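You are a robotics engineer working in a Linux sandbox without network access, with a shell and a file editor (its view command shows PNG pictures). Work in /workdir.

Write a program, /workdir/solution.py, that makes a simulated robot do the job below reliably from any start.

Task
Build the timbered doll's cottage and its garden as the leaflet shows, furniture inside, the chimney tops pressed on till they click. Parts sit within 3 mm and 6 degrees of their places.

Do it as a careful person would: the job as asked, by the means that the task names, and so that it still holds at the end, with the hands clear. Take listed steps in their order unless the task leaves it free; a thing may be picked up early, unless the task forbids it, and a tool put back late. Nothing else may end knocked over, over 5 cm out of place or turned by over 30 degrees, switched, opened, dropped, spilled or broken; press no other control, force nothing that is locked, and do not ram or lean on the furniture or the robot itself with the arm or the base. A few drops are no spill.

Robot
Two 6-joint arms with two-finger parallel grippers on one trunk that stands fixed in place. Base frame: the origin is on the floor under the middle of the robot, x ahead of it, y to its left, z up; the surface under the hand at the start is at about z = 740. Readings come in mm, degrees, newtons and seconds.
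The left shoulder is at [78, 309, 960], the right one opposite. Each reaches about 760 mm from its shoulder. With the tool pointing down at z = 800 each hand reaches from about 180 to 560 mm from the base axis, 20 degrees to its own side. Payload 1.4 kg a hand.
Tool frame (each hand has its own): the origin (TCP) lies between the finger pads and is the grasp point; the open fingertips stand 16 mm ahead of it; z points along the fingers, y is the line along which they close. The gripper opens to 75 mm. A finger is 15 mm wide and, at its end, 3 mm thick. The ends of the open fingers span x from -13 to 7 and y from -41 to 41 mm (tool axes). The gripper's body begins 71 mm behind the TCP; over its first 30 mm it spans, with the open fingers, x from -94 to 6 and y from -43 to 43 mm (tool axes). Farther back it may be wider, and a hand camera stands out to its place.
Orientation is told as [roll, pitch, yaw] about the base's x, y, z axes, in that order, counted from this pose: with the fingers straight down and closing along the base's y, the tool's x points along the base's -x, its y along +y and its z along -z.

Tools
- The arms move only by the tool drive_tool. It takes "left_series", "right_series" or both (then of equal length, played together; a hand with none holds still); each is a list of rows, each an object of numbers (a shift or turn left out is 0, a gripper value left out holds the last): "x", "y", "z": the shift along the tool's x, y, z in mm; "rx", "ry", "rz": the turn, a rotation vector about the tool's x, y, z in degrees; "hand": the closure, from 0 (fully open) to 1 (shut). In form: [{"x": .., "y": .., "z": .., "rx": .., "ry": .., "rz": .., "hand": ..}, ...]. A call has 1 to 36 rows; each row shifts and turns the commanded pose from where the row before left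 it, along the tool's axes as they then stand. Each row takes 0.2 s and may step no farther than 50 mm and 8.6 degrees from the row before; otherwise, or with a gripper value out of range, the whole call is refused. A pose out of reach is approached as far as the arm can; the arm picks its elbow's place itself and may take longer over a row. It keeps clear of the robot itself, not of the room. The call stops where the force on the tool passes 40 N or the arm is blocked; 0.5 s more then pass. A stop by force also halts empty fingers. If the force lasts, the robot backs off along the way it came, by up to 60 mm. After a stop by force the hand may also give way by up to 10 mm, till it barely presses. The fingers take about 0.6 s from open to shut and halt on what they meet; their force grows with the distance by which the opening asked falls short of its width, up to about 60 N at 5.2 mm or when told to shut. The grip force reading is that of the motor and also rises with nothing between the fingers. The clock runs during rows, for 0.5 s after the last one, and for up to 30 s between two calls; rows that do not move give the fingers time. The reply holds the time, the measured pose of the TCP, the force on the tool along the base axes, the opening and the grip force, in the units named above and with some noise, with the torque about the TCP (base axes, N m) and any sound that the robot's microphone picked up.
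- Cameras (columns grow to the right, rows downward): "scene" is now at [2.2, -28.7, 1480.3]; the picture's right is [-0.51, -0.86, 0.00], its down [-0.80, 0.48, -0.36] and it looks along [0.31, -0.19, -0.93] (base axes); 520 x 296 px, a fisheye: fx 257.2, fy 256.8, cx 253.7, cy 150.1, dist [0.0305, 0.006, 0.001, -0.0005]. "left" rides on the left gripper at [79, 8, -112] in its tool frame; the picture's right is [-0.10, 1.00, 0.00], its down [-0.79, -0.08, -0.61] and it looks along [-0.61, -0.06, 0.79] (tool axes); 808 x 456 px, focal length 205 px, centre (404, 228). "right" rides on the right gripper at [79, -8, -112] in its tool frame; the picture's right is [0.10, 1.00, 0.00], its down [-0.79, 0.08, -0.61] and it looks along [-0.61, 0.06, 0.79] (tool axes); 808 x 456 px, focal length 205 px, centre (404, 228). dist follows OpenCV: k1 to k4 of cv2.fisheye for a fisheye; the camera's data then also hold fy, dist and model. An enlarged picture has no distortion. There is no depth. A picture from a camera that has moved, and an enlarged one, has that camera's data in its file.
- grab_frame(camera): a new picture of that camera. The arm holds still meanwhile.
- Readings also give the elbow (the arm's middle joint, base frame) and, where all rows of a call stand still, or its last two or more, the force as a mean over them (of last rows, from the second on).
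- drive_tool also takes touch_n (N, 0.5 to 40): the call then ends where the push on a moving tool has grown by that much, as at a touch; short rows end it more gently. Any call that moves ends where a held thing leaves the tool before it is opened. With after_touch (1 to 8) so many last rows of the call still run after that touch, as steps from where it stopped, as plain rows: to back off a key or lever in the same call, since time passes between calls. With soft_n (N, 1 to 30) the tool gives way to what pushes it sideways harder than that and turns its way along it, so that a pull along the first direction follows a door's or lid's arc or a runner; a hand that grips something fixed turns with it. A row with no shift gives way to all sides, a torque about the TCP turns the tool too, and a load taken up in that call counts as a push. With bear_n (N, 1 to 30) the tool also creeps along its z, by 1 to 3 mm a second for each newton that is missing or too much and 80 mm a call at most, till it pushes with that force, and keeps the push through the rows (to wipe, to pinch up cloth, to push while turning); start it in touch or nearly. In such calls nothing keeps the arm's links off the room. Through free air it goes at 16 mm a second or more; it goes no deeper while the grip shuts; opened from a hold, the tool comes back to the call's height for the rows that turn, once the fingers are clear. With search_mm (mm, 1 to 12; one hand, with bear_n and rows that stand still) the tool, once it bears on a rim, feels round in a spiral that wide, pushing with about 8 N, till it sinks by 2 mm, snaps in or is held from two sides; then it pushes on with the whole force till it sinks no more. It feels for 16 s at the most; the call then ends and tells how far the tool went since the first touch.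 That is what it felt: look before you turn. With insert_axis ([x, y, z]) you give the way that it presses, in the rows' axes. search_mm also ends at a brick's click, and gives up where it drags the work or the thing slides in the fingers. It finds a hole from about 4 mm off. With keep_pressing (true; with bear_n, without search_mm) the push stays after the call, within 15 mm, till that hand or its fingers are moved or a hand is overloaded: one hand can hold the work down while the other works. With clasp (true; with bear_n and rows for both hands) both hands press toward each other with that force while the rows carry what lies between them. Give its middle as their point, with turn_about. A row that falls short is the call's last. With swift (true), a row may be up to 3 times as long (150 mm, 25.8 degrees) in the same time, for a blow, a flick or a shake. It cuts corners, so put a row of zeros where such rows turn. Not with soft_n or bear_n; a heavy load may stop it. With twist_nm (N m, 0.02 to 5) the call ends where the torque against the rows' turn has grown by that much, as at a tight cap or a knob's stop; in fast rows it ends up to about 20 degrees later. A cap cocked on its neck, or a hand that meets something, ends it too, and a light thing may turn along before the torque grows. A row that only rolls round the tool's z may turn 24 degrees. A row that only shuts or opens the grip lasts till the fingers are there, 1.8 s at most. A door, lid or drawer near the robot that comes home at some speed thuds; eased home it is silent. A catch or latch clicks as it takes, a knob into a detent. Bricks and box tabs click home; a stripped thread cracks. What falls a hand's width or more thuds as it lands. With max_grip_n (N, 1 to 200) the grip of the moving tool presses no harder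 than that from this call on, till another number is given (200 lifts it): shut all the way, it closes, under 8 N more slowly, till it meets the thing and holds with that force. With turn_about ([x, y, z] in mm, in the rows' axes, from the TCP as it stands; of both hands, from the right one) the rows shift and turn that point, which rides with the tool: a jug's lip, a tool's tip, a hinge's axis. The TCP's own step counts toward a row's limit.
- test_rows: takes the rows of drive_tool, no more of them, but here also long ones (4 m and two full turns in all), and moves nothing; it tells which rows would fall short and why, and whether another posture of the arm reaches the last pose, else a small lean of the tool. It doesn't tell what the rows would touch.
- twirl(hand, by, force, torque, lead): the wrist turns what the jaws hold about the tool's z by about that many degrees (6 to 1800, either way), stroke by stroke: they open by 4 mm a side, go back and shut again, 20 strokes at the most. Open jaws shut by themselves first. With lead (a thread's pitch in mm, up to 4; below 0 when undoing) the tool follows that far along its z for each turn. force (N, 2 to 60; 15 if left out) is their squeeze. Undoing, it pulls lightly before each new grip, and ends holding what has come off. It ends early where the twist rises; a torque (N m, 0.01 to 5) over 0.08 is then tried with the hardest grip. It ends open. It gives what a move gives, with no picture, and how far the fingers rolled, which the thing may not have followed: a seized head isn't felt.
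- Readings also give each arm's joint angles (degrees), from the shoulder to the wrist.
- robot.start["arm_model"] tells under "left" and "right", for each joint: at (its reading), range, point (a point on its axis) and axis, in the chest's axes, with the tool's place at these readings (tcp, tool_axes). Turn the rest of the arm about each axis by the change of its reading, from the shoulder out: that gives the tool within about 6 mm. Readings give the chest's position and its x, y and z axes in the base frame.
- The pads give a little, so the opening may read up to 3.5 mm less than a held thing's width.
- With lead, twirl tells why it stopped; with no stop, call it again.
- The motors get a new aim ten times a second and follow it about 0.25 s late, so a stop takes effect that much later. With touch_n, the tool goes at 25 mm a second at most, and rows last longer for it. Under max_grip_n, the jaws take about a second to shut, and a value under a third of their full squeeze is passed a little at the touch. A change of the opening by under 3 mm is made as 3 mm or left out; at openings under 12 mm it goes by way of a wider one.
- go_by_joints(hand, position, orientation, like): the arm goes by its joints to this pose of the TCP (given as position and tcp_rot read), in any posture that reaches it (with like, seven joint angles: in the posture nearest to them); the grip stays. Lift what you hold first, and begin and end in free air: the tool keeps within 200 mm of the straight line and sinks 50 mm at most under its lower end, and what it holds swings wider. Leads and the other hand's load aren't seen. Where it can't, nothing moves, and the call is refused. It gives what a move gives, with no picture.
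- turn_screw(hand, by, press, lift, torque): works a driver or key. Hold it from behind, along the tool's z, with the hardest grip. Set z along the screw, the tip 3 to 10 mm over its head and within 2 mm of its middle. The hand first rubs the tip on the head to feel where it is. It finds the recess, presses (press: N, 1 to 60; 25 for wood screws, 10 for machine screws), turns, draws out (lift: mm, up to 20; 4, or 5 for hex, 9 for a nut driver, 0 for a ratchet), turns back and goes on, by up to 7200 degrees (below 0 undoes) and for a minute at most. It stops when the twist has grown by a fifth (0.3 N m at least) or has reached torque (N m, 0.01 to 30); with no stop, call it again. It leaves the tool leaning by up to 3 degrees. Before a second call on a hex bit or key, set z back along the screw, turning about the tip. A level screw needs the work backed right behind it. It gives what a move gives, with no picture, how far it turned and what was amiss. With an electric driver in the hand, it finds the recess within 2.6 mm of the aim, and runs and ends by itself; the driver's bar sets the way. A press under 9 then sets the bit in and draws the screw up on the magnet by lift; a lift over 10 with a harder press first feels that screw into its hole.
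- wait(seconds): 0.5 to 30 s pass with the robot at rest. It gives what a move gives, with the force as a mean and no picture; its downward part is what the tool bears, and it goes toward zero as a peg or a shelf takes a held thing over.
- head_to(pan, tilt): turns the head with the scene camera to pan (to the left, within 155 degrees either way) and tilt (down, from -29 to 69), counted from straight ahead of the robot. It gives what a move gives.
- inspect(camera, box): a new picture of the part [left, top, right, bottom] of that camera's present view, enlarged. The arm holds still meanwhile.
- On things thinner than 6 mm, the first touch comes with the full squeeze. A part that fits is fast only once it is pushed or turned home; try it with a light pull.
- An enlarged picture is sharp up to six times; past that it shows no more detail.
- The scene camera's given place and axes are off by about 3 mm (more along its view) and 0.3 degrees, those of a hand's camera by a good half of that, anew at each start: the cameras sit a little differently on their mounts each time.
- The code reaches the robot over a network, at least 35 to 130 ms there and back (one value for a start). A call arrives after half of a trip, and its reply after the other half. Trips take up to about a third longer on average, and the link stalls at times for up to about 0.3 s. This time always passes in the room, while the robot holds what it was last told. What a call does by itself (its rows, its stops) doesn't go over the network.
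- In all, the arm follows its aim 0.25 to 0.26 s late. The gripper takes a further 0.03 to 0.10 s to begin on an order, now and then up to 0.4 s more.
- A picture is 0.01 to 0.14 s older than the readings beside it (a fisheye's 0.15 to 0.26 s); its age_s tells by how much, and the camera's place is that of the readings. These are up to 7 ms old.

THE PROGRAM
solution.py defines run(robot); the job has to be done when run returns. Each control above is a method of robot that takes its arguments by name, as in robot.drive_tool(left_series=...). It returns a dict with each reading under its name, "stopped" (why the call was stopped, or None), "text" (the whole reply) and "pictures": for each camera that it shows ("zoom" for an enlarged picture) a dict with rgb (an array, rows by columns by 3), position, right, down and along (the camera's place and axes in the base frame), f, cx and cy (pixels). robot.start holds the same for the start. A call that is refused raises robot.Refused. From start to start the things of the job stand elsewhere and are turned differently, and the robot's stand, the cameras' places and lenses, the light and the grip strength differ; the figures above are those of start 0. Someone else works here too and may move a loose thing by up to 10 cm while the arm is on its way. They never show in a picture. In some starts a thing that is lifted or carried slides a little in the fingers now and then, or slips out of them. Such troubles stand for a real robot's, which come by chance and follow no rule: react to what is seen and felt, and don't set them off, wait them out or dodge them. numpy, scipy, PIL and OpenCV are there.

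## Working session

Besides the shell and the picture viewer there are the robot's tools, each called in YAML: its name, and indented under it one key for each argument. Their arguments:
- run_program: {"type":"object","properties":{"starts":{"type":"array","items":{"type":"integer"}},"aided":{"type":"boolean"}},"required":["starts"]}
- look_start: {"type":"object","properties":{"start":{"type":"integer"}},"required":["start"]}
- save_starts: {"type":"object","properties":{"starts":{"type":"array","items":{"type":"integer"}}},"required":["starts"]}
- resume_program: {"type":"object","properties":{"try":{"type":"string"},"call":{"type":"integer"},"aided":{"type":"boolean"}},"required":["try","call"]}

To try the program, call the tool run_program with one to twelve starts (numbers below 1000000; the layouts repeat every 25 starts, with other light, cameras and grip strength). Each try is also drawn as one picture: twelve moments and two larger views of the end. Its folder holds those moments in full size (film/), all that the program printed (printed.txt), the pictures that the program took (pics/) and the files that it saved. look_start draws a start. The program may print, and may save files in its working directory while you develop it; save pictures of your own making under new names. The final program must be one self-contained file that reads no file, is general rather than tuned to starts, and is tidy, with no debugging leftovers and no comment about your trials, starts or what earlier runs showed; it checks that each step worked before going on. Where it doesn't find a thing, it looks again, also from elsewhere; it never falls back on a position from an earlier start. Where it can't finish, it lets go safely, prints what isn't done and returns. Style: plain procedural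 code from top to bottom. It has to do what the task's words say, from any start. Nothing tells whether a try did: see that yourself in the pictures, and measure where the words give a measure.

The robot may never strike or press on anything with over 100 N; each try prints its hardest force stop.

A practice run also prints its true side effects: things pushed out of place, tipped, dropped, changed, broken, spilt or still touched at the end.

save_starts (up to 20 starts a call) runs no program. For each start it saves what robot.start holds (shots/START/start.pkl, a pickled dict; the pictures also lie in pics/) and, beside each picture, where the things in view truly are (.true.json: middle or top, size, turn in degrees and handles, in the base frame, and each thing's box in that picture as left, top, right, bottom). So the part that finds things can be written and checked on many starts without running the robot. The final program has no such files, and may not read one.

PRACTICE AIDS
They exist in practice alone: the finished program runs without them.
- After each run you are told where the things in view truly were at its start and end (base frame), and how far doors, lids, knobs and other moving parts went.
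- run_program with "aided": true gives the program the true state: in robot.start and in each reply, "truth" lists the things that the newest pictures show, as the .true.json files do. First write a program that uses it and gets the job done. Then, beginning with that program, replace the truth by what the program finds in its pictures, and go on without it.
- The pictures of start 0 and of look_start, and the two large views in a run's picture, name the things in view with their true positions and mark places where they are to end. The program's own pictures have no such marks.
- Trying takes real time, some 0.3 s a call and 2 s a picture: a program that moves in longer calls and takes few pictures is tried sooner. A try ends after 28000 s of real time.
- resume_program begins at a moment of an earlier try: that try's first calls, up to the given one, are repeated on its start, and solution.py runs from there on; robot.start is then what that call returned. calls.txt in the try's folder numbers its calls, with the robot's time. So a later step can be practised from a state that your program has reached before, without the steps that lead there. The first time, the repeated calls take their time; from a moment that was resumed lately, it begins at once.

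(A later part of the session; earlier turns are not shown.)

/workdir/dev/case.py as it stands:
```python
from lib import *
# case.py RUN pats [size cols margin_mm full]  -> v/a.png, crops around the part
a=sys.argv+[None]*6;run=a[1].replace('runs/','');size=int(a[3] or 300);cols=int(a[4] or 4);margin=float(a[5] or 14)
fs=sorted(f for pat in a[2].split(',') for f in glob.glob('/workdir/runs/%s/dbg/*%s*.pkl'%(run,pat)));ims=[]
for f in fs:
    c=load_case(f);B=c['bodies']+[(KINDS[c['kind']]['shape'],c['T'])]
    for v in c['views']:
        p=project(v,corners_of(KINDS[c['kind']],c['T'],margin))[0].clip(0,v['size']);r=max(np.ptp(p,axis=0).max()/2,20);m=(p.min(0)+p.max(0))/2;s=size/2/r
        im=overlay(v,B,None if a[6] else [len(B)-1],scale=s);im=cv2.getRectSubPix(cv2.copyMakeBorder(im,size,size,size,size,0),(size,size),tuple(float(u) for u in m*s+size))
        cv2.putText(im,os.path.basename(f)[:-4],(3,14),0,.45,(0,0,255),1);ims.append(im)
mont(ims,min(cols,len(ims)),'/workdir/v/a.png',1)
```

run_program:
  starts: [45,46,47,48,49,50,52,57,59,65,60,28]

```text
start 45: the program ran to its end; ended at 2132 s after 1132 calls; force stops 0; side effects: none; picture: runs/057_start45/film.png
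truly, at the start (base frame, mm): long wall panel middle [528.0, 152.0, 778.0], turned -90.0 degrees; red door panel middle [476.0, 240.0, 778.0], turned -90.0 degrees; side wall panel middle [424.0, 120.0, 778.0], turned -90.0 degrees; window panel middle [424.0, 240.0, 778.0], turned -90.0 degrees; side wall panel middle [476.0, 120.0, 778.0], turned -90.0 degrees; window panel middle [372.0, 102.0, 778.0], turned -90.0 degrees; brick fireplace middle [493.0, 297.0, 772.0], turned 48.0 degrees; stair flight middle [374.0, 344.0, 749.0], turned 168.0 degrees; loft floor middle [292.0, 155.0, 763.0], turned -90.0 degrees; gable panel middle [368.0, -295.0, 774.0], turned -90.0 degrees; gable panel middle [420.0, -295.0, 774.0], turned -90.0 degrees; attic cot middle [288.0, -200.0, 757.0], turned -105.0 degrees; slate roof middle [451.0, -450.0, 788.0], turned 57.0 degrees; chimney stack middle [264.0, -258.0, 764.0], turned 39.0 degrees; picket fence middle [338.0, -25.0, 763.0], turned -90.0 degrees; picket fence middle [338.0, -135.0, 763.0], turned -90.0 degrees
truly, at the end (base frame, mm): red door panel middle [454.0, -80.0, 792.0], turned -90.0 degrees; side wall panel middle [495.0, -150.0, 792.0], turned 180.0 degrees; window panel middle [454.0, -124.0, 792.0], turned -90.0 degrees; window panel middle [454.0, -34.0, 792.0], turned -90.0 degrees; loft floor middle [495.0, -79.0, 835.0], turned -90.0 degrees; gable panel middle [496.0, -149.0, 851.0], turned -180.0 degrees; slate roof middle [496.0, -76.0, 860.0], turned -90.0 degrees; chimney stack middle [496.0, -125.0, 906.0], turned -89.0 degrees; picket fence middle [394.0, -28.0, 777.0], turned -90.0 degrees; picket fence middle [394.0, -132.0, 777.0], turned -90.0 degrees; tiny apple tree middle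 [466.0, 27.0, 798.0], turned -5.0 degrees; rain butt middle [459.0, -182.0, 775.0], turned 5.0 degrees; chimney top middle [496.0, -135.0, 922.0], turned -78.0 degrees; chimney top middle [496.0, -115.0, 922.0], turned 173.0 degrees
left: []

start 46: the program ran to its end; ended at 2232 s after 1213 calls; force stops 0; side effects: none; picture: runs/057_start46/film.png
truly, at the start (base frame, mm): long wall panel middle [578.0, 202.0, 778.0], turned -90.0 degrees; red door panel middle [526.0, 290.0, 778.0], turned -90.0 degrees; side wall panel middle [474.0, 170.0, 778.0], turned -90.0 degrees; window panel middle [474.0, 290.0, 778.0], turned -90.0 degrees; side wall panel middle [526.0, 170.0, 778.0], turned -90.0 degrees; window panel middle [422.0, 152.0, 778.0], turned -90.0 degrees; brick fireplace middle [591.0, 324.0, 772.0], turned -76.0 degrees; stair flight middle [408.0, 344.0, 773.0], turned -94.0 degrees; loft floor middle [342.0, 205.0, 763.0], turned -90.0 degrees; gable panel middle [418.0, -245.0, 774.0], turned -90.0 degrees; gable panel middle [470.0, -245.0, 774.0], turned -90.0 degrees; attic cot middle [341.0, -430.0, 754.0], turned 38.0 degrees; slate roof middle [550.0, -280.0, 788.0], turned -90.0 degrees; chimney stack middle [461.0, -412.0, 764.0], turned 36.0 degrees; picket fence middle [388.0, 25.0, 763.0], turned -90.0 degrees; picket fence middle [388.0, -85.0, 763.0], turned -90.0 degrees
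truly, at the end (base frame, mm): red door panel middle [504.0, -30.0, 792.0], turned -90.0 degrees; side wall panel middle [544.0, -100.0, 792.0], turned 0.0 degrees; window panel middle [505.0, -75.0, 792.0], turned -90.0 degrees; window panel middle [504.0, 15.0, 792.0], turned -90.0 degrees; loft floor middle [544.0, -30.0, 835.0], turned -90.0 degrees; gable panel middle [544.0, -100.0, 851.0], turned -180.0 degrees; slate roof middle [544.0, -30.0, 860.0], turned -90.0 degrees; chimney stack middle [544.0, -78.0, 906.0], turned 91.0 degrees; picket fence middle [444.0, 23.0, 777.0], turned -90.0 degrees; picket fence middle [444.0, -82.0, 777.0], turned -90.0 degrees; tiny apple tree middle [517.0, 76.0, 798.0], turned 63.0 degrees; rain butt middle [508.0, -132.0, 775.0], turned -51.0 degrees; chimney top middle [545.0, -88.0, 922.0], turned -127.0 degrees; chimney top middle [544.0, -68.0, 922.0], turned -175.0 degrees
left: []

start 47: the program ran to its end; ended at 2085 s after 1107 calls; force stops 0; side effects: none; picture: runs/057_start47/film.png
truly, at the start (base frame, mm): long wall panel middle [478.0, 152.0, 778.0], turned -90.0 degrees; red door panel middle [426.0, 240.0, 778.0], turned -90.0 degrees; side wall panel middle [374.0, 120.0, 778.0], turned -90.0 degrees; window panel middle [374.0, 240.0, 778.0], turned -90.0 degrees; side wall panel middle [426.0, 120.0, 778.0], turned -90.0 degrees; window panel middle [322.0, 102.0, 778.0], turned -90.0 degrees; brick fireplace middle [360.0, 184.0, 772.0], turned 82.0 degrees; stair flight middle [310.0, 297.0, 773.0], turned 175.0 degrees; loft floor middle [242.0, 155.0, 763.0], turned -90.0 degrees; gable panel middle [318.0, -295.0, 774.0], turned -90.0 degrees; gable panel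 middle [370.0, -295.0, 774.0], turned -90.0 degrees; attic cot middle [194.0, -353.0, 757.0], turned 106.0 degrees; slate roof middle [450.0, -330.0, 788.0], turned -90.0 degrees; chimney stack middle [273.0, -237.0, 764.0], turned 9.0 degrees; picket fence middle [288.0, -25.0, 763.0], turned -90.0 degrees; picket fence middle [288.0, -135.0, 763.0], turned -90.0 degrees
truly, at the end (base frame, mm): red door panel middle [404.0, -80.0, 792.0], turned -90.0 degrees; side wall panel middle [444.0, -150.0, 792.0], turned -180.0 degrees; window panel middle [404.0, -125.0, 792.0], turned -90.0 degrees; window panel middle [404.0, -35.0, 792.0], turned -90.0 degrees; loft floor middle [444.0, -80.0, 835.0], turned -90.0 degrees; gable panel middle [445.0, -151.0, 851.0], turned -180.0 degrees; slate roof middle [444.0, -80.0, 860.0], turned -90.0 degrees; chimney stack middle [445.0, -129.0, 906.0], turned -90.0 degrees; picket fence middle [344.0, -28.0, 777.0], turned -90.0 degrees; picket fence middle [345.0, -132.0, 777.0], turned -90.0 degrees; tiny apple tree middle [415.0, 25.0, 798.0], turned 48.0 degrees; rain butt middle [408.0, -182.0, 775.0], turned 51.0 degrees; chimney top middle [445.0, -119.0, 922.0], turned -30.0 degrees; chimney top middle [445.0, -139.0, 922.0], turned 172.0 degrees; brown project board middle [350.0, -80.0, 751.0], turned -90.0 degrees
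left: []

start 48: the program ran to its end; ended at 1989 s after 1088 calls; force stops 0; side effects: none; picture: runs/057_start48/film.png
truly, at the start (base frame, mm): long wall panel middle [578.0, 252.0, 778.0], turned -90.0 degrees; red door panel middle [526.0, 340.0, 778.0], turned -90.0 degrees; side wall panel middle [474.0, 220.0, 778.0], turned -90.0 degrees; window panel middle [474.0, 340.0, 778.0], turned -90.0 degrees; side wall panel middle [526.0, 220.0, 778.0], turned -90.0 degrees; window panel middle [422.0, 202.0, 778.0], turned -90.0 degrees; brick fireplace middle [352.0, 124.0, 772.0], turned 88.0 degrees; stair flight middle [381.0, 423.0, 771.0], turned -108.0 degrees; loft floor middle [342.0, 255.0, 763.0], turned -90.0 degrees; gable panel middle [418.0, -195.0, 774.0], turned -90.0 degrees; gable panel middle [470.0, -195.0, 774.0], turned -90.0 degrees; attic cot middle [453.0, -328.0, 757.0], turned -146.0 degrees; slate roof middle [590.0, -302.0, 788.0], turned 34.0 degrees; chimney stack middle [404.0, -310.0, 764.0], turned 78.0 degrees; picket fence middle [388.0, 75.0, 763.0], turned -90.0 degrees; picket fence middle [388.0, -35.0, 763.0], turned -90.0 degrees
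truly, at the end (base frame, mm): red door panel middle [505.0, 20.0, 792.0], turned 90.0 degrees; side wall panel middle [545.0, -50.0, 792.0], turned 0.0 degrees; window panel middle [505.0, -25.0, 792.0], turned 90.0 degrees; window panel middle [505.0, 65.0, 792.0], turned -90.0 degrees; loft floor middle [545.0, 21.0, 835.0], turned -90.0 degrees; gable panel middle [546.0, -49.0, 851.0], turned 180.0 degrees; slate roof middle [546.0, 22.0, 860.0], turned -90.0 degrees; chimney stack middle [546.0, -26.0, 906.0], turned 94.0 degrees; picket fence middle [445.0, 73.0, 777.0], turned -90.0 degrees; picket fence middle [445.0, -32.0, 777.0], turned -90.0 degrees; tiny apple tree middle [517.0, 126.0, 798.0], turned 37.0 degrees; rain butt middle [509.0, -83.0, 775.0], turned 10.0 degrees; chimney top middle [545.0, -16.0, 922.0], turned 151.0 degrees; chimney top middle [547.0, -36.0, 922.0], turned -165.0 degrees
left: []

start 49: the program ran to its end; ended at 2796 s after 1377 calls; force stops 0; side effects: none; picture: runs/057_start49/film.png
truly, at the start (base frame, mm): long wall panel middle [478.0, 252.0, 778.0], turned -90.0 degrees; red door panel middle [426.0, 340.0, 778.0], turned -90.0 degrees; side wall panel middle [374.0, 220.0, 778.0], turned -90.0 degrees; window panel middle [374.0, 340.0, 778.0], turned -90.0 degrees; side wall panel middle [426.0, 220.0, 778.0], turned -90.0 degrees; window panel middle [322.0, 202.0, 778.0], turned -90.0 degrees; brick fireplace middle [328.0, 382.0, 772.0], turned 171.0 degrees; stair flight middle [202.0, 374.0, 773.0], turned 137.0 degrees; loft floor middle [242.0, 255.0, 763.0], turned -90.0 degrees; gable panel middle [318.0, -195.0, 774.0], turned -90.0 degrees; gable panel middle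 [370.0, -195.0, 774.0], turned -90.0 degrees; attic cot middle [289.0, -212.0, 757.0], turned -93.0 degrees; slate roof middle [450.0, -230.0, 788.0], turned -90.0 degrees; chimney stack middle [330.0, -324.0, 764.0], turned -75.0 degrees; picket fence middle [288.0, 75.0, 763.0], turned -90.0 degrees; picket fence middle [288.0, -35.0, 763.0], turned -90.0 degrees
truly, at the end (base frame, mm): red door panel middle [405.0, 21.0, 792.0], turned 89.0 degrees; side wall panel middle [445.0, -49.0, 792.0], turned 0.0 degrees; window panel middle [405.0, -24.0, 792.0], turned 89.0 degrees; window panel middle [406.0, 66.0, 792.0], turned -91.0 degrees; loft floor middle [445.0, 21.0, 835.0], turned -90.0 degrees; gable panel middle [445.0, -49.0, 851.0], turned 180.0 degrees; slate roof middle [446.0, 21.0, 860.0], turned -90.0 degrees; chimney stack middle [446.0, -27.0, 906.0], turned -90.0 degrees; picket fence middle [346.0, 72.0, 777.0], turned -90.0 degrees; picket fence middle [345.0, -31.0, 777.0], turned -91.0 degrees; tiny apple tree middle [419.0, 126.0, 798.0], turned -15.0 degrees; rain butt middle [409.0, -82.0, 775.0], turned -13.0 degrees
left: []

start 50: the program ran to its end; ended at 3822 s after 1914 calls; force stops 0; side effects: none; picture: runs/057_start50/film.png
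truly, at the start (base frame, mm): long wall panel middle [628.0, 152.0, 778.0], turned -90.0 degrees; red door panel middle [576.0, 240.0, 778.0], turned -90.0 degrees; side wall panel middle [524.0, 120.0, 778.0], turned -90.0 degrees; window panel middle [524.0, 240.0, 778.0], turned -90.0 degrees; side wall panel middle [576.0, 120.0, 778.0], turned -90.0 degrees; window panel middle [472.0, 102.0, 778.0], turned -90.0 degrees; brick fireplace middle [514.0, 304.0, 772.0], turned -99.0 degrees; stair flight middle [404.0, 326.0, 764.0], turned 161.0 degrees; loft floor middle [392.0, 155.0, 763.0], turned -90.0 degrees; gable panel middle [468.0, -295.0, 774.0], turned -90.0 degrees; gable panel middle [520.0, -295.0, 774.0], turned -90.0 degrees; attic cot middle [331.0, -411.0, 755.0], turned -20.0 degrees; slate roof middle [600.0, -330.0, 788.0], turned -90.0 degrees; chimney stack middle [390.0, -439.0, 764.0], turned 139.0 degrees; picket fence middle [438.0, -25.0, 763.0], turned -90.0 degrees; picket fence middle [438.0, -135.0, 763.0], turned -90.0 degrees
truly, at the end (base frame, mm): red door panel middle [553.0, -79.0, 792.0], turned -90.0 degrees; side wall panel middle [593.0, -149.0, 792.0], turned 180.0 degrees; window panel middle [553.0, -123.0, 792.0], turned -90.0 degrees; window panel middle [553.0, -34.0, 792.0], turned -90.0 degrees; loft floor middle [593.0, -79.0, 835.0], turned -90.0 degrees; gable panel middle [594.0, -149.0, 851.0], turned 180.0 degrees; slate roof middle [594.0, -78.0, 860.0], turned -90.0 degrees; chimney stack middle [594.0, -126.0, 906.0], turned 94.0 degrees; picket fence middle [493.0, -26.0, 777.0], turned -90.0 degrees; picket fence middle [493.0, -130.0, 777.0], turned -90.0 degrees; tiny apple tree middle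 [566.0, 27.0, 798.0], turned -177.0 degrees; rain butt middle [557.0, -181.0, 775.0], turned 111.0 degrees; chimney top middle [594.0, -136.0, 922.0], turned -167.0 degrees; chimney top middle [593.0, -116.0, 922.0], turned -171.0 degrees
left: []

start 52: the program ran to its end; ended at 4107 s after 1978 calls; force stops 0; side effects: none; picture: runs/057_start52/film.png
truly, at the start (base frame, mm): long wall panel middle [628.0, 152.0, 778.0], turned -90.0 degrees; red door panel middle [576.0, 240.0, 778.0], turned -90.0 degrees; side wall panel middle [524.0, 120.0, 778.0], turned -90.0 degrees; window panel middle [524.0, 240.0, 778.0], turned -90.0 degrees; side wall panel middle [576.0, 120.0, 778.0], turned -90.0 degrees; window panel middle [472.0, 102.0, 778.0], turned -90.0 degrees; brick fireplace middle [654.0, 246.0, 772.0], turned -174.0 degrees; stair flight middle [471.0, 243.0, 773.0], turned -121.0 degrees; loft floor middle [392.0, 155.0, 763.0], turned -90.0 degrees; gable panel middle [468.0, -295.0, 774.0], turned -90.0 degrees; gable panel middle [520.0, -295.0, 774.0], turned -90.0 degrees; attic cot middle [374.0, -236.0, 757.0], turned 163.0 degrees; slate roof middle [440.0, -442.0, 783.0], turned -10.0 degrees; chimney stack middle [349.0, -282.0, 764.0], turned -93.0 degrees; picket fence middle [438.0, -25.0, 763.0], turned -90.0 degrees; picket fence middle [438.0, -135.0, 763.0], turned -90.0 degrees
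truly, at the end (base frame, mm): long wall panel middle [634.0, -80.0, 792.0], turned -90.0 degrees; red door panel middle [554.0, -80.0, 792.0], turned -90.0 degrees; side wall panel middle [594.0, -150.0, 792.0], turned 180.0 degrees; window panel middle [554.0, -125.0, 792.0], turned -90.0 degrees; side wall panel middle [595.0, -10.0, 792.0], turned 0.0 degrees; window panel middle [378.0, -128.0, 771.0], turned 72.0 degrees; brick fireplace middle [595.0, -121.0, 786.0], turned 90.0 degrees; stair flight middle [610.0, -52.0, 787.0], turned -90.0 degrees; loft floor middle [392.0, 155.0, 763.0], turned -90.0 degrees; gable panel middle [468.0, -295.0, 774.0], turned -90.0 degrees; gable panel middle [520.0, -295.0, 774.0], turned -90.0 degrees; attic cot middle [374.0, -236.0, 757.0], turned 163.0 degrees; slate roof middle [439.0, -442.0, 783.0], turned -10.0 degrees; chimney stack middle [349.0, -282.0, 764.0], turned -93.0 degrees; picket fence middle [438.0, -25.0, 763.0], turned -90.0 degrees; picket fence middle [438.0, -135.0, 763.0], turned -90.0 degrees
left: ['window', 'loft', 'cot', 'gable', 'gable', 'roof', 'chimney', 'pot', 'pot', 'barrel', 'tree', 'fence', 'fence']

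start 57: the program ran to its end; ended at 2141 s after 1133 calls; force stops 0; side effects: none; picture: runs/057_start57/film.png
truly, at the start (base frame, mm): long wall panel middle [628.0, 152.0, 778.0], turned -90.0 degrees; red door panel middle [576.0, 240.0, 778.0], turned -90.0 degrees; side wall panel middle [524.0, 120.0, 778.0], turned -90.0 degrees; window panel middle [524.0, 240.0, 778.0], turned -90.0 degrees; side wall panel middle [576.0, 120.0, 778.0], turned -90.0 degrees; window panel middle [472.0, 102.0, 778.0], turned -90.0 degrees; brick fireplace middle [363.0, 16.0, 772.0], turned 166.0 degrees; stair flight middle [524.0, 298.0, 773.0], turned 66.0 degrees; loft floor middle [392.0, 155.0, 763.0], turned -90.0 degrees; gable panel middle [468.0, -295.0, 774.0], turned -90.0 degrees; gable panel middle [520.0, -295.0, 774.0], turned -90.0 degrees; attic cot middle [506.0, -456.0, 757.0], turned -65.0 degrees; slate roof middle [621.0, -393.0, 783.0], turned -87.0 degrees; chimney stack middle [407.0, -440.0, 764.0], turned 31.0 degrees; picket fence middle [438.0, -25.0, 763.0], turned -90.0 degrees; picket fence middle [438.0, -135.0, 763.0], turned -90.0 degrees
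truly, at the end (base frame, mm): red door panel middle [554.0, -79.0, 792.0], turned -90.0 degrees; side wall panel middle [595.0, -149.0, 792.0], turned -180.0 degrees; window panel middle [554.0, -125.0, 792.0], turned -90.0 degrees; window panel middle [554.0, -35.0, 792.0], turned -90.0 degrees; loft floor middle [594.0, -79.0, 835.0], turned -90.0 degrees; gable panel middle [595.0, -149.0, 851.0], turned -180.0 degrees; slate roof middle [595.0, -78.0, 860.0], turned -90.0 degrees; chimney stack middle [595.0, -126.0, 906.0], turned 92.0 degrees; picket fence middle [494.0, -28.0, 777.0], turned -90.0 degrees; picket fence middle [494.0, -132.0, 777.0], turned -90.0 degrees; tiny apple tree middle [566.0, 27.0, 798.0], turned 66.0 degrees; rain butt middle [558.0, -182.0, 775.0], turned -41.0 degrees; chimney top middle [595.0, -136.0, 922.0], turned -154.0 degrees; chimney top middle [594.0, -116.0, 922.0], turned -176.0 degrees
left: []

start 59: the program ran to its end; ended at 2432 s after 1318 calls; force stops 0; side effects: none; picture: runs/057_start59/film.png
truly, at the start (base frame, mm): long wall panel middle [578.0, 202.0, 778.0], turned -90.0 degrees; red door panel middle [526.0, 290.0, 778.0], turned -90.0 degrees; side wall panel middle [474.0, 170.0, 778.0], turned -90.0 degrees; window panel middle [474.0, 290.0, 778.0], turned -90.0 degrees; side wall panel middle [526.0, 170.0, 778.0], turned -90.0 degrees; window panel middle [422.0, 152.0, 778.0], turned -90.0 degrees; brick fireplace middle [642.0, 210.0, 748.0], turned -27.0 degrees; stair flight middle [610.0, 312.0, 773.0], turned -31.0 degrees; loft floor middle [342.0, 205.0, 763.0], turned -90.0 degrees; gable panel middle [418.0, -245.0, 774.0], turned -90.0 degrees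; gable panel middle [470.0, -245.0, 774.0], turned -90.0 degrees; attic cot middle [390.0, -398.0, 757.0], turned -32.0 degrees; slate roof middle [587.0, -357.0, 783.0], turned -100.0 degrees; chimney stack middle [302.0, -283.0, 764.0], turned -4.0 degrees; picket fence middle [388.0, 25.0, 763.0], turned -90.0 degrees; picket fence middle [388.0, -85.0, 763.0], turned -90.0 degrees
truly, at the end (base frame, mm): long wall panel middle [578.0, 202.0, 778.0], turned -90.0 degrees; red door panel middle [526.0, 290.0, 778.0], turned -90.0 degrees; side wall panel middle [474.0, 170.0, 778.0], turned -90.0 degrees; window panel middle [474.0, 290.0, 778.0], turned -90.0 degrees; side wall panel middle [526.0, 170.0, 778.0], turned -90.0 degrees; window panel middle [422.0, 152.0, 778.0], turned -90.0 degrees; brick fireplace middle [703.0, 242.0, 748.0], turned -61.0 degrees; stair flight middle [560.0, -3.0, 787.0], turned -90.0 degrees; loft floor middle [342.0, 205.0, 763.0], turned -90.0 degrees; gable panel middle [418.0, -245.0, 774.0], turned -90.0 degrees; gable panel middle [470.0, -245.0, 774.0], turned -90.0 degrees; attic cot middle [390.0, -398.0, 757.0], turned -32.0 degrees; slate roof middle [587.0, -357.0, 783.0], turned -100.0 degrees; chimney stack middle [302.0, -283.0, 764.0], turned -4.0 degrees; picket fence middle [388.0, 25.0, 763.0], turned -90.0 degrees; picket fence middle [388.0, -85.0, 763.0], turned -90.0 degrees
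left: ['fireplace', 'long wall', 'side wall', 'side wall', 'door', 'window', 'window', 'loft', 'cot', 'gable', 'gable', 'roof', 'chimney', 'pot', 'pot', 'barrel', 'tree', 'fence', 'fence']

start 65: the program ran to its end; ended at 2525 s after 1352 calls; force stops 0; side effects: none; picture: runs/057_start65/film.png
truly, at the start (base frame, mm): long wall panel middle [578.0, 202.0, 778.0], turned -90.0 degrees; red door panel middle [526.0, 290.0, 778.0], turned -90.0 degrees; side wall panel middle [474.0, 170.0, 778.0], turned -90.0 degrees; window panel middle [474.0, 290.0, 778.0], turned -90.0 degrees; side wall panel middle [526.0, 170.0, 778.0], turned -90.0 degrees; window panel middle [422.0, 152.0, 778.0], turned -90.0 degrees; brick fireplace middle [343.0, 340.0, 772.0], turned 82.0 degrees; stair flight middle [500.0, 211.0, 773.0], turned 95.0 degrees; loft floor middle [342.0, 205.0, 763.0], turned -90.0 degrees; gable panel middle [418.0, -245.0, 774.0], turned -90.0 degrees; gable panel middle [470.0, -245.0, 774.0], turned -90.0 degrees; attic cot middle [372.0, -365.0, 757.0], turned -5.0 degrees; slate roof middle [613.0, -334.0, 788.0], turned -11.0 degrees; chimney stack middle [373.0, -179.0, 764.0], turned -139.0 degrees; picket fence middle [388.0, 25.0, 763.0], turned -90.0 degrees; picket fence middle [388.0, -85.0, 763.0], turned -90.0 degrees
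truly, at the end (base frame, mm): red door panel middle [505.0, -30.0, 792.0], turned -90.0 degrees; side wall panel middle [544.0, -100.0, 792.0], turned 0.0 degrees; window panel middle [504.0, -74.0, 792.0], turned -90.0 degrees; window panel middle [504.0, 15.0, 792.0], turned -90.0 degrees; loft floor middle [544.0, -30.0, 835.0], turned -90.0 degrees; gable panel middle [545.0, -101.0, 851.0], turned -180.0 degrees; slate roof middle [545.0, -29.0, 860.0], turned -90.0 degrees; chimney stack middle [545.0, -77.0, 906.0], turned -88.0 degrees; picket fence middle [444.0, 22.0, 777.0], turned -90.0 degrees; picket fence middle [445.0, -82.0, 777.0], turned -90.0 degrees; tiny apple tree middle [517.0, 76.0, 798.0], turned -16.0 degrees; rain butt middle [509.0, -133.0, 775.0], turned -152.0 degrees; chimney top middle [545.0, -67.0, 922.0], turned 145.0 degrees; chimney top middle [545.0, -87.0, 922.0], turned -112.0 degrees
left: []

start 60: the program ran to its end; ended at 2114 s after 1138 calls; force stops 0; side effects: none; picture: runs/057_start60/film.png
truly, at the start (base frame, mm): long wall panel middle [578.0, 152.0, 778.0], turned -90.0 degrees; red door panel middle [526.0, 240.0, 778.0], turned -90.0 degrees; side wall panel middle [474.0, 120.0, 778.0], turned -90.0 degrees; window panel middle [474.0, 240.0, 778.0], turned -90.0 degrees; side wall panel middle [526.0, 120.0, 778.0], turned -90.0 degrees; window panel middle [422.0, 102.0, 778.0], turned -90.0 degrees; brick fireplace middle [429.0, 270.0, 772.0], turned -77.0 degrees; stair flight middle [565.0, 301.0, 773.0], turned -166.0 degrees; loft floor middle [342.0, 155.0, 763.0], turned -90.0 degrees; gable panel middle [418.0, -295.0, 774.0], turned -90.0 degrees; gable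 panel middle [470.0, -295.0, 774.0], turned -90.0 degrees; attic cot middle [307.0, -370.0, 757.0], turned -153.0 degrees; slate roof middle [550.0, -330.0, 788.0], turned -90.0 degrees; chimney stack middle [321.0, -239.0, 764.0], turned 41.0 degrees; picket fence middle [388.0, -25.0, 763.0], turned -90.0 degrees; picket fence middle [388.0, -135.0, 763.0], turned -90.0 degrees
truly, at the end (base frame, mm): red door panel middle [503.0, -79.0, 792.0], turned -90.0 degrees; side wall panel middle [543.0, -149.0, 792.0], turned 180.0 degrees; window panel middle [503.0, -125.0, 792.0], turned -90.0 degrees; window panel middle [503.0, -35.0, 792.0], turned -90.0 degrees; loft floor middle [543.0, -80.0, 835.0], turned -90.0 degrees; gable panel middle [543.0, -150.0, 851.0], turned -180.0 degrees; slate roof middle [543.0, -79.0, 860.0], turned -90.0 degrees; chimney stack middle [543.0, -127.0, 906.0], turned 91.0 degrees; picket fence middle [444.0, -28.0, 777.0], turned -90.0 degrees; picket fence middle [443.0, -132.0, 777.0], turned -90.0 degrees; tiny apple tree middle [516.0, 26.0, 798.0], turned 48.0 degrees; rain butt middle [507.0, -182.0, 775.0], turned 175.0 degrees; chimney top middle [543.0, -137.0, 922.0], turned -90.0 degrees; chimney top middle [543.0, -117.0, 922.0], turned 146.0 degrees
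left: []

start 28: the program ran to its end; ended at 2176 s after 1148 calls; force stops 0; side effects: none; picture: runs/057_start28/film.png
truly, at the start (base frame, mm): long wall panel middle [528.0, 302.0, 778.0], turned -90.0 degrees; red door panel middle [476.0, 390.0, 778.0], turned -90.0 degrees; side wall panel middle [424.0, 270.0, 778.0], turned -90.0 degrees; window panel middle [424.0, 390.0, 778.0], turned -90.0 degrees; side wall panel middle [476.0, 270.0, 778.0], turned -90.0 degrees; window panel middle [372.0, 252.0, 778.0], turned -90.0 degrees; brick fireplace middle [513.0, 457.0, 772.0], turned 107.0 degrees; stair flight middle [254.0, 83.0, 773.0], turned 125.0 degrees; loft floor middle [292.0, 305.0, 763.0], turned -90.0 degrees; gable panel middle [368.0, -145.0, 774.0], turned -90.0 degrees; gable panel middle [420.0, -145.0, 774.0], turned -90.0 degrees; attic cot middle [343.0, -62.0, 757.0], turned 98.0 degrees; slate roof middle [495.0, -299.0, 788.0], turned 53.0 degrees; chimney stack middle [314.0, -148.0, 764.0], turned 72.0 degrees; picket fence middle [338.0, 125.0, 763.0], turned -90.0 degrees; picket fence middle [338.0, 15.0, 763.0], turned -90.0 degrees
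truly, at the end (base frame, mm): red door panel middle [454.0, 71.0, 792.0], turned 90.0 degrees; side wall panel middle [494.0, 1.0, 792.0], turned 0.0 degrees; window panel middle [454.0, 26.0, 792.0], turned 90.0 degrees; window panel middle [454.0, 115.0, 792.0], turned 89.0 degrees; loft floor middle [495.0, 70.0, 835.0], turned -90.0 degrees; gable panel middle [496.0, 0.0, 851.0], turned -180.0 degrees; slate roof middle [495.0, 70.0, 860.0], turned -90.0 degrees; chimney stack middle [496.0, 21.0, 906.0], turned 92.0 degrees; picket fence middle [394.0, 122.0, 777.0], turned -90.0 degrees; picket fence middle [395.0, 19.0, 777.0], turned -90.0 degrees; tiny apple tree middle [466.0, 177.0, 798.0], turned -38.0 degrees; rain butt middle [458.0, -32.0, 775.0], turned -41.0 degrees; chimney top middle [496.0, 11.0, 922.0], turned -149.0 degrees
left: []
```

```bash
cd /workdir; python3 dev/sum.py 057 | cut -c1-520
```

```text
S28 cali:46 surv:119 stair firep long  side  side  door windo windo loft cot gable gable roof:668[tTtttG 69 p0.76 !no clear way for the right arm] chimn pot pot:926[tTtGP 108 p2.35] barre tree:1064[ttTtG 98 p0.26] fence fence  clock 2162 real 2745 cpu 422
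S45 cali:46 surv:96 stair:157[tHG 61 p0.71] firep long  side  side  door windo windo loft cot:563[tTtG 77 p1.21] gable gable roof chimn pot:846[tTtGP 103 p1.15] pot barre tree fence fence  clock 2119 real 2694 cpu 409
S46 cali:46 surv:80 stair firep long :267[tHG 73 p0.61] side  side  door windo windo loft:539[tGG 55 p0.60] cot:617[tTtG 78 p1.30] gable gable roof chimn pot pot barre tree:1145[tGtG 105 p0.24] fence fence  clock 2219 real 2717 cpu 394
S47 cali:46 surv:78 stair firep long  side  side  door windo windo loft cot:509[ttTtG 95 p0.78] gable:590[tG 81 p0.61] gable roof chimn pot:778[tttGP 75 p1.70 !no clear way for the right arm] pot:941[tNTtTtGP 163 p1.41] barre tree fence fence  clock 2069 real 2633 cpu 402
S48 cali:46 surv:85 stair firep long :244[ttG 62 p0.28] side  side  door windo windo loft cot gable:565[tGG 35 p0.58] gable roof:709[tTtGtG 109 p0.89] chimn pot pot barre tree fence fence  clock 1976 real 2551 cpu 376
S49 cali:46 surv:127 stair:201[tGtG 74 p0.46] firep long  side  side  door windo:465[ttG 56 p0.47] windo loft cot:699[tTtTtGtG 149 p0.67] gable gable roof chimn pot pot:1080[tttTtGP 132 p2.73 !right arm fell short of its aim] barre tree:1226[tG 105 p1.32] fence:1343[tNTtNTtGtG 117 p1.24] fence  clock 2783 real 3281 cpu 599
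S50 cali:46 surv:77 stair:162[tTtG 85 p1.06] firep:247[tTtG 85 p0.96] long :328[tHGG 81 p0.33] side :399[ttG 71 p0.40] side  door:592[tttttG 147 p0.55] windo:805[tGG 213 p0.65 !window does not go in] windo loft cot:1029[tTtTtG 128 p1.15] gable gable roof chimn pot:1443[tGPtGPP 207 p1.43 !pot: the right arm was stopped: st] pot:1668[tTtTtTtGPP 225 p1.23] barre tree:1811[ttHG 69 p0.52] fence fence  clock 3809 real 4212 cpu 770
S52 cali:46 surv:98 stair firep:217[tTtG 66 p0.80] long :304[ttHG 87 p0.37 !left arm was stopped: stopped in r] side  side  door windo windo:1023[tNTtttttt 527] windo:1498[tttttt 475] windo:1977[ttttttt 479]  clock 4099 real 4294 cpu 1119
S57 cali:46 surv:87 stair:199[tTtG 112 p0.44] firep long :314[tHG 69 p0.46] side  side  door windo windo loft cot gable gable roof chimn pot:870[tTtGP 94 p1.40] pot barre tree fence fence  clock 2128 real 2645 cpu 394
S59 cali:46 surv:135 stair firep:565[t 393] firep:949[ 384] firep:1317[ 368]  clock 2425 real 3450 cpu 830
S60 cali:46 surv:91 stair firep long  side  side :356[tNTtHG 74 p0.26] door windo windo loft cot gable gable roof:729[tGtG 89 p0.91] chimn pot pot barre tree fence fence  clock 2102 real 2862 cpu 465
S65 cali:46 surv:72 stair:152[tTtG 80 p0.45] firep:241[tG 89 p0.83] long :294[tGG 53 p0.41] side  side  door windo windo loft cot:624[tTtG 80 p1.70] gable gable roof:836[tTtTtTtG 133 p0.56] chimn pot pot:1110[tTtTtGP 155 p1.74] barre:1224[tGtG 114 p1.10] tree fence fence  clock 2512 real 2909 cpu 442
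```

```bash
cd /workdir; awk '$1>=496 && $1<=760' runs/057_start52/log.txt | grep -v "patch\| q \|hover" | sed 's/np.float64//g' | cut -c1-190 | head -100
```

```text
 496 SAVED window clock 978 real 1138 cpu 166
 496 window take right w4.0 tilt 50 lean 0 skew 0 total 4.8 at [-122.  182.    0.] then goal tilt 50 lean 0 cost 2.9 sunk 58
 502    last look 0.72 [ 0.1  -0.78  0.  ] [-0.26  0.08 -0.18]
 504    close_on [ 3.98 -0.46  0.96] [-0.05 -0.4  -0.49]
 505    close_on [ 1.35 -2.16 -0.62] [-0.23 -0.38 -0.09]
 506    close_on [ 1.24 -0.59  1.79] [ 0.07 -0.09  0.14]
 507    close_on [ 0.66 -0.7  -0.28] [ 0.14  0.11 -0.08]
 508    grip 3.1 4.0 51.0
 509 window NO LEG
 509 SAVED held clock 1009 real 1169 cpu 171
 509 window table (put away)
 523    examined window 2 lost
 540 window take right w4.0 tilt 50 lean 0 skew 0 total 5.7 at [-122.  182.    0.] then goal tilt 50 lean 0 cost 4.0 sunk 25
 546    last look 0.14 [ 0.41  0.01 -0.  ] [-0.01  0.09  0.28]
 554    examined window 2 lost
 566    found window [-228.09  -52.46    4.04] [0.26 0.25 0.93] 169
 572    examined window 2 lost
 592 window take right w4.0 tilt 50 lean 0 skew 0 total 6.0 at [-122.  182.    0.] then goal tilt 50 lean 0 cost 3.9 sunk 25
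 597    last look 0.09 [ 0.42 -0.02 -0.01] [0.01 0.06 0.29]
 605    examined window 2 lost
 675    found window [-216.96  -51.9     0.74] [-0.01  0.06  1.  ] 169
 681    examined window 2 lost
 701 window take right w4.0 tilt 50 lean 0 skew 0 total 6.2 at [-122.  182.    0.] then goal tilt 50 lean 0 cost 4.1 sunk 25
 706    last look 0.19 [ 0.53 -0.12 -0.04] [ 0.01 -0.37  0.18]
 714    examined window 2 lost
```

```bash
cd /workdir; awk '$1>=100 && $1<=260' runs/057_start59/log.txt | grep -v "patch\| q \|hover" | sed 's/np.float64//g' | cut -c1-190 | head -70
```

```text
 106    found stair [ 66.18 342.23  -0.03] [ 0. -0.  1.] 59
 135    found fireplace [ 86.31 259.97  -1.12] [ 0.01  1.   -0.01] 30
 135 SAVED surveyed clock 261 real 507 cpu 89
 141    examined stair 2 ((0.49783654728964605), (0.30977409663575356))
 141 stair take left w18.0 tilt 40 lean 0 skew 0 total 3.5 at [ 66. 342.   0.] then goal tilt 40 lean 0 cost 2.2 sunk 4
 146    last look 0.82 [ 0.43 -0.21  0.01] [-0.08 -0.16  0.51]
 148    close_on [ 1.22 -0.67  1.  ] [ 0.21 -0.08  0.03]
 149    close_on [ 1.22 -0.58  2.87] [ 0.21 -0.32 -0.18]
 150    close_on [ 0.36 -0.35  1.34] [ 0.12 -0.01 -0.13]
 151    grip 17.2 18 56.0
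 152 stair goal  tilt 40 lean 0 cost 3.0 sunk 4
 152 SAVED held clock 297 real 543 cpu 96
 159    held 0.83 ['0.85', '0.84'] [-2.56  1.7  -0.64] [ 0.34 -0.33 -0.7 ] sd [0.16 0.18 0.2 ]
 163    held 0.81 ['0.81', '0.81'] [0.02 0.02 0.05] [ 0.22 -0.   -0.07] sd [0.33 0.19 0.19]
 163    aligned 0.60 -0.67
 164    lowered to 4 errors 0.85 -0.84 [ 4.6 -1.7  5.4]
 166    held 0.91 ['0.82', '0.88'] [ 0.02 -0.07  0.74] [-0.11  0.16 -0.15] sd [0.33 0.19 0.23]
 166    entered 0.96 -0.09
 171    placed 0.81 off 1.06 angle 0.23 [ 0.7  -0.77 -0.17]
 172 SAVED stair clock 330 real 584 cpu 102
 179    examined fireplace 2 ((1.2430043938850655), (1.0328050537264997))
 179 fireplace take left w24.0 tilt 40 lean 0 skew 0 total 12.6 at [ 86. 259.  -0.] then table tilt 40 lean 0 cost 0.6 sunk None
 184    last look 0.01 [ 0.01 -0.01  0.  ] [-0.   -0.02 -0.04]
 190    examined fireplace 2 lost
```

```bash
cd /workdir; python3 dev/case.py 057_start59 0179,0184,0190 400 4 30 2>&1 | tail -3; awk '$1>=172 && $1<=191' runs/057_start59/moves.txt | cut -c1-230; awk '$1>=179 && $1<=300' runs/057_start59/log.txt | cut -c1-150 | head -40
```

```text
172 329.9 left 4 [ 19.96  50.67 105.51] q [ 22.05  59.12  48.03  47.92  51.1  -62.01] dq [-0.07 -1.64  0.49  0.08 -0.19 -0.2 ] lag [ 0.5   0.1  13.22] F [-1.1  0.2 -0.2] w 30.2
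173 335.9 right 27 [-347.18 -383.83  226.92] q [-38.6   -9.78 114.37  75.79  90.59  -8.2 ] dq [ 0.01  0.06 -0.91  0.47 -0.58 -0.39] lag [ 2.47 -0.11  3.41] F [ 0.8 -0.2 -1.1] w 75.0
174 338.5 left 9 [ 69.36 275.02 100.58] q [ -2.31  54.87  57.09  43.4   51.9  -50.89] dq [-0.06 -1.25 -0.01  0.46  0.37  0.27] lag [ 0.43  1.49 10.65] F [ 6.3  0.2 -0.3] w 30.2
175 LOOK left f 205 found 0.88 [ 1.13 -0.4   0.5 ] [0.1  0.02 0.13] sd [0.25 0.18 0.22]
176 LOOK left f 1004 found 0.97 [0.64 0.   0.8 ] [-0.05 -0.05  0.08] sd [0.31 2.03 0.53]
177 344.7 left 23 [ 64.78 264.73 107.99] q [  6.33  46.37  69.08  37.09 101.21  66.1 ] dq [ 0.22 -0.96  0.51 -0.21  0.61  0.4 ] lag [ 0.08 -0.44  6.25] F [4.1 0.  0.6] w 30.2
178 LOOK left f 205 found 0.91 [ 0.67 -1.51  0.66] [-0.15  0.01 -0.08] sd [0.45 0.45 0.41]
179 LOOK left f 742 found 1.00 [ 0.39 -1.86  1.94] [-0.2   0.16 -0.07] sd [0.44 1.4  0.73]
180 353.7 left 24 [103.89 244.49  76.83] q [  1.93  59.2   55.72  33.21  55.8  -52.11] dq [-0.32  0.71  0.24  0.2  -0.72 -0.72] lag [-3.    1.67 -8.14] F [-2.9 -0.3  0.3] w 36.1
181 355.9 left 8 [ 94.54 245.96  44.69] q [  1.77  62.34  56.11  33.19  55.58 -52.61] dq [-0.15  1.27 -0.15  0.22 -0.5  -0.22] lag [ -3.67   0.39 -11.47] F [ 0.2 -0.1  0.6] w 36.1
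182 LOOK left f 205 found 0.87 [ 0.65 -1.36  0.79] [ 0.07 -0.01 -0.03] sd [0.15 0.14 0.17]
183 LOOK left f 205 found 0.87 [ 0.47 -1.11  0.61] [ 0.06 -0.   -0.02] sd [0.15 0.14 0.17]
184 LOOK left f 1029 found 0.97 [-0.16  0.    1.25] [-0.15 -0.19 -0.08] sd [0.95 3.02 1.35]
185 359.4 left 5 [ 73.76 274.58 108.35] q [ -1.99  53.84  57.39  42.62  52.99 -50.89] dq [-0.38 -0.53 -0.26  1.18 -0.71  0.27] lag [-2.67  1.64  5.67] F [ 3.8  0.7 -0.6] w 36.1
186 LOOK left f 205 found 0.86 [ 0.67 -0.96 -0.01] [0.06 0.03 0.04] sd [0.25 0.19 0.22]
187 LOOK left f 980 found 0.98 [0.22 0.74 0.56] [-0.03 -0.09  0.01] sd [0.38 1.3  0.76]
188 365.4 left 23 [ 64.1  264.97 112.25] q [  6.29  45.62  69.54  37.23 101.3   66.3 ] dq [ 0.26 -0.43  0.03 -0.26  0.53  0.21] lag [ 1.54 -1.15  4.23] F [4.9 0.1 0.7] w 36.1
189 LOOK left f 205 found 0.87 [ 0.05 -0.88  0.4 ] [-0.17  0.04 -0.14] sd [0.46 0.46 0.43]
190 LOOK left f 736 found 1.00 [ 0.01 -1.53  1.7 ] [-0.17  0.17 -0.1 ] sd [0.46 1.45 0.76]
191 LOOK left f 205 found 0.88 [ 0.03 -0.8   0.24] [-0.11  0.06 -0.12] sd [0.46 0.46 0.43]
 179        2034 q 0.73 shown 1.89 found 0.79 [ 86.23 259.25  -0.11] [0.   1.   0.01] 30
 179        2036 q 0.73 shown 1.89 found 0.75 [ 86.24 259.25  -0.13] [0.   1.   0.01] 30
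 179    examined fireplace 2 (np.float64(1.2430043938850655), np.float64(1.0328050537264997))
 179 fireplace take left w24.0 tilt 40 lean 0 skew 0 total 12.6 at [ 86. 259.  -0.] then table tilt 40 lean 0 cost 0.6 sunk None
 184    last look 0.01 [ 0.01 -0.01  0.  ] [-0.   -0.02 -0.04]
 190        -73 q -0.86 shown 0.07 found 0.05 [136.68 262.73  12.5 ] [0.17 0.16 0.97] -40
 190        -7 q -0.57 shown 0.01 found 0.06 [137.46 260.18  52.05] [ 0.2   0.21 -0.96] 140
 190        -5333 q -1.88 shown 1.92 found 0.00 [ 86.23 259.25  -0.11] [0.   1.   0.01] 30
 190    examined fireplace 2 lost
 191    patch 345 [126.73 186.38  -9.  ]
 195    patch 694 [-203.49  267.58    4.9 ]
 199    patch 672 [-203.21  268.06    4.9 ]
 204    patch 279 [-99.86 -50.73  13.64]
 205    patch 248 [-99.79  61.97  13.5 ]
 209    patch 91 [-205.01 -174.38   -0.  ]
 210    patch 73 [-228.78 -259.94    0.  ]
 214    patch 604 [  19.24 -409.85    7.01]
 215        -55 q -0.69 shown 0.09 found 0.25 [  28.86 -375.54  120.88] [ 0.03  0.09 -1.  ] 162
 215    patch 76 [-236.52 -262.96   23.96]
 220    patch 696 [-202.88  267.51    4.9 ]
 224    patch 191 [-203.81  285.03    4.86]
 232    patch 187 [  90.79 -266.41   -8.72]
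 233    patch 83 [-39.42 -83.89  13.5 ]
 241    patch 444 [-202.56  276.04    4.89]
 242    patch 76 [-208.13  237.23   25.75]
 243        -11 q -1.97 shown 0.00 found 0.00 [-201.58  304.97   31.69] [ 0.99  0.13 -0.01] -121
 243        -5 q -0.70 shown 0.00 found 0.00 [-212.95  325.67   21.93] [0.1  0.99 0.03] 58
 246    patch 159 [-284.42  443.17   -9.  ]
 247        -1 q -0.09 shown 0.01 found 0.02 [-299.25  444.08   37.  ] [-0. -0. -1.] -159
 247        -6 q -0.21 shown 0.03 found 0.02 [-301.5   418.95   -7.1 ] [ 0.03 -0.26  0.96] -130
 247    patch 72 [-70.46 311.71  57.6 ]
 255    patch 79 [-224.28 -175.77   -0.  ]
 259    patch 1880 [  35.36 -402.97   -8.97]
 260        -1 q -0.04 shown 0.02 found 0.00 [  13.42 -378.45   66.52] [-0.22 -0.13  0.97] -67
 260        -1 q -0.06 shown 0.01 found 0.18 [  29.02 -386.73   69.35] [-0.14 -0.13  0.98] -178
 260    patch 146 [-284.18 -485.69   -9.  ]
 261        15 q 0.62 shown 0.03 found 0.08 [-302.21 -492.4    -4.4 ] [0.22 0.07 0.97] 174
 265    patch 434 [-206.03  262.71    4.9 ]
 266        -21 q -0.90 shown 0.02 found 0.00 [-198.64  308.16   13.93] [-0.01 -0.16  0.99] -138
 266    patch 320 [124.65 184.64  -9.  ]
```

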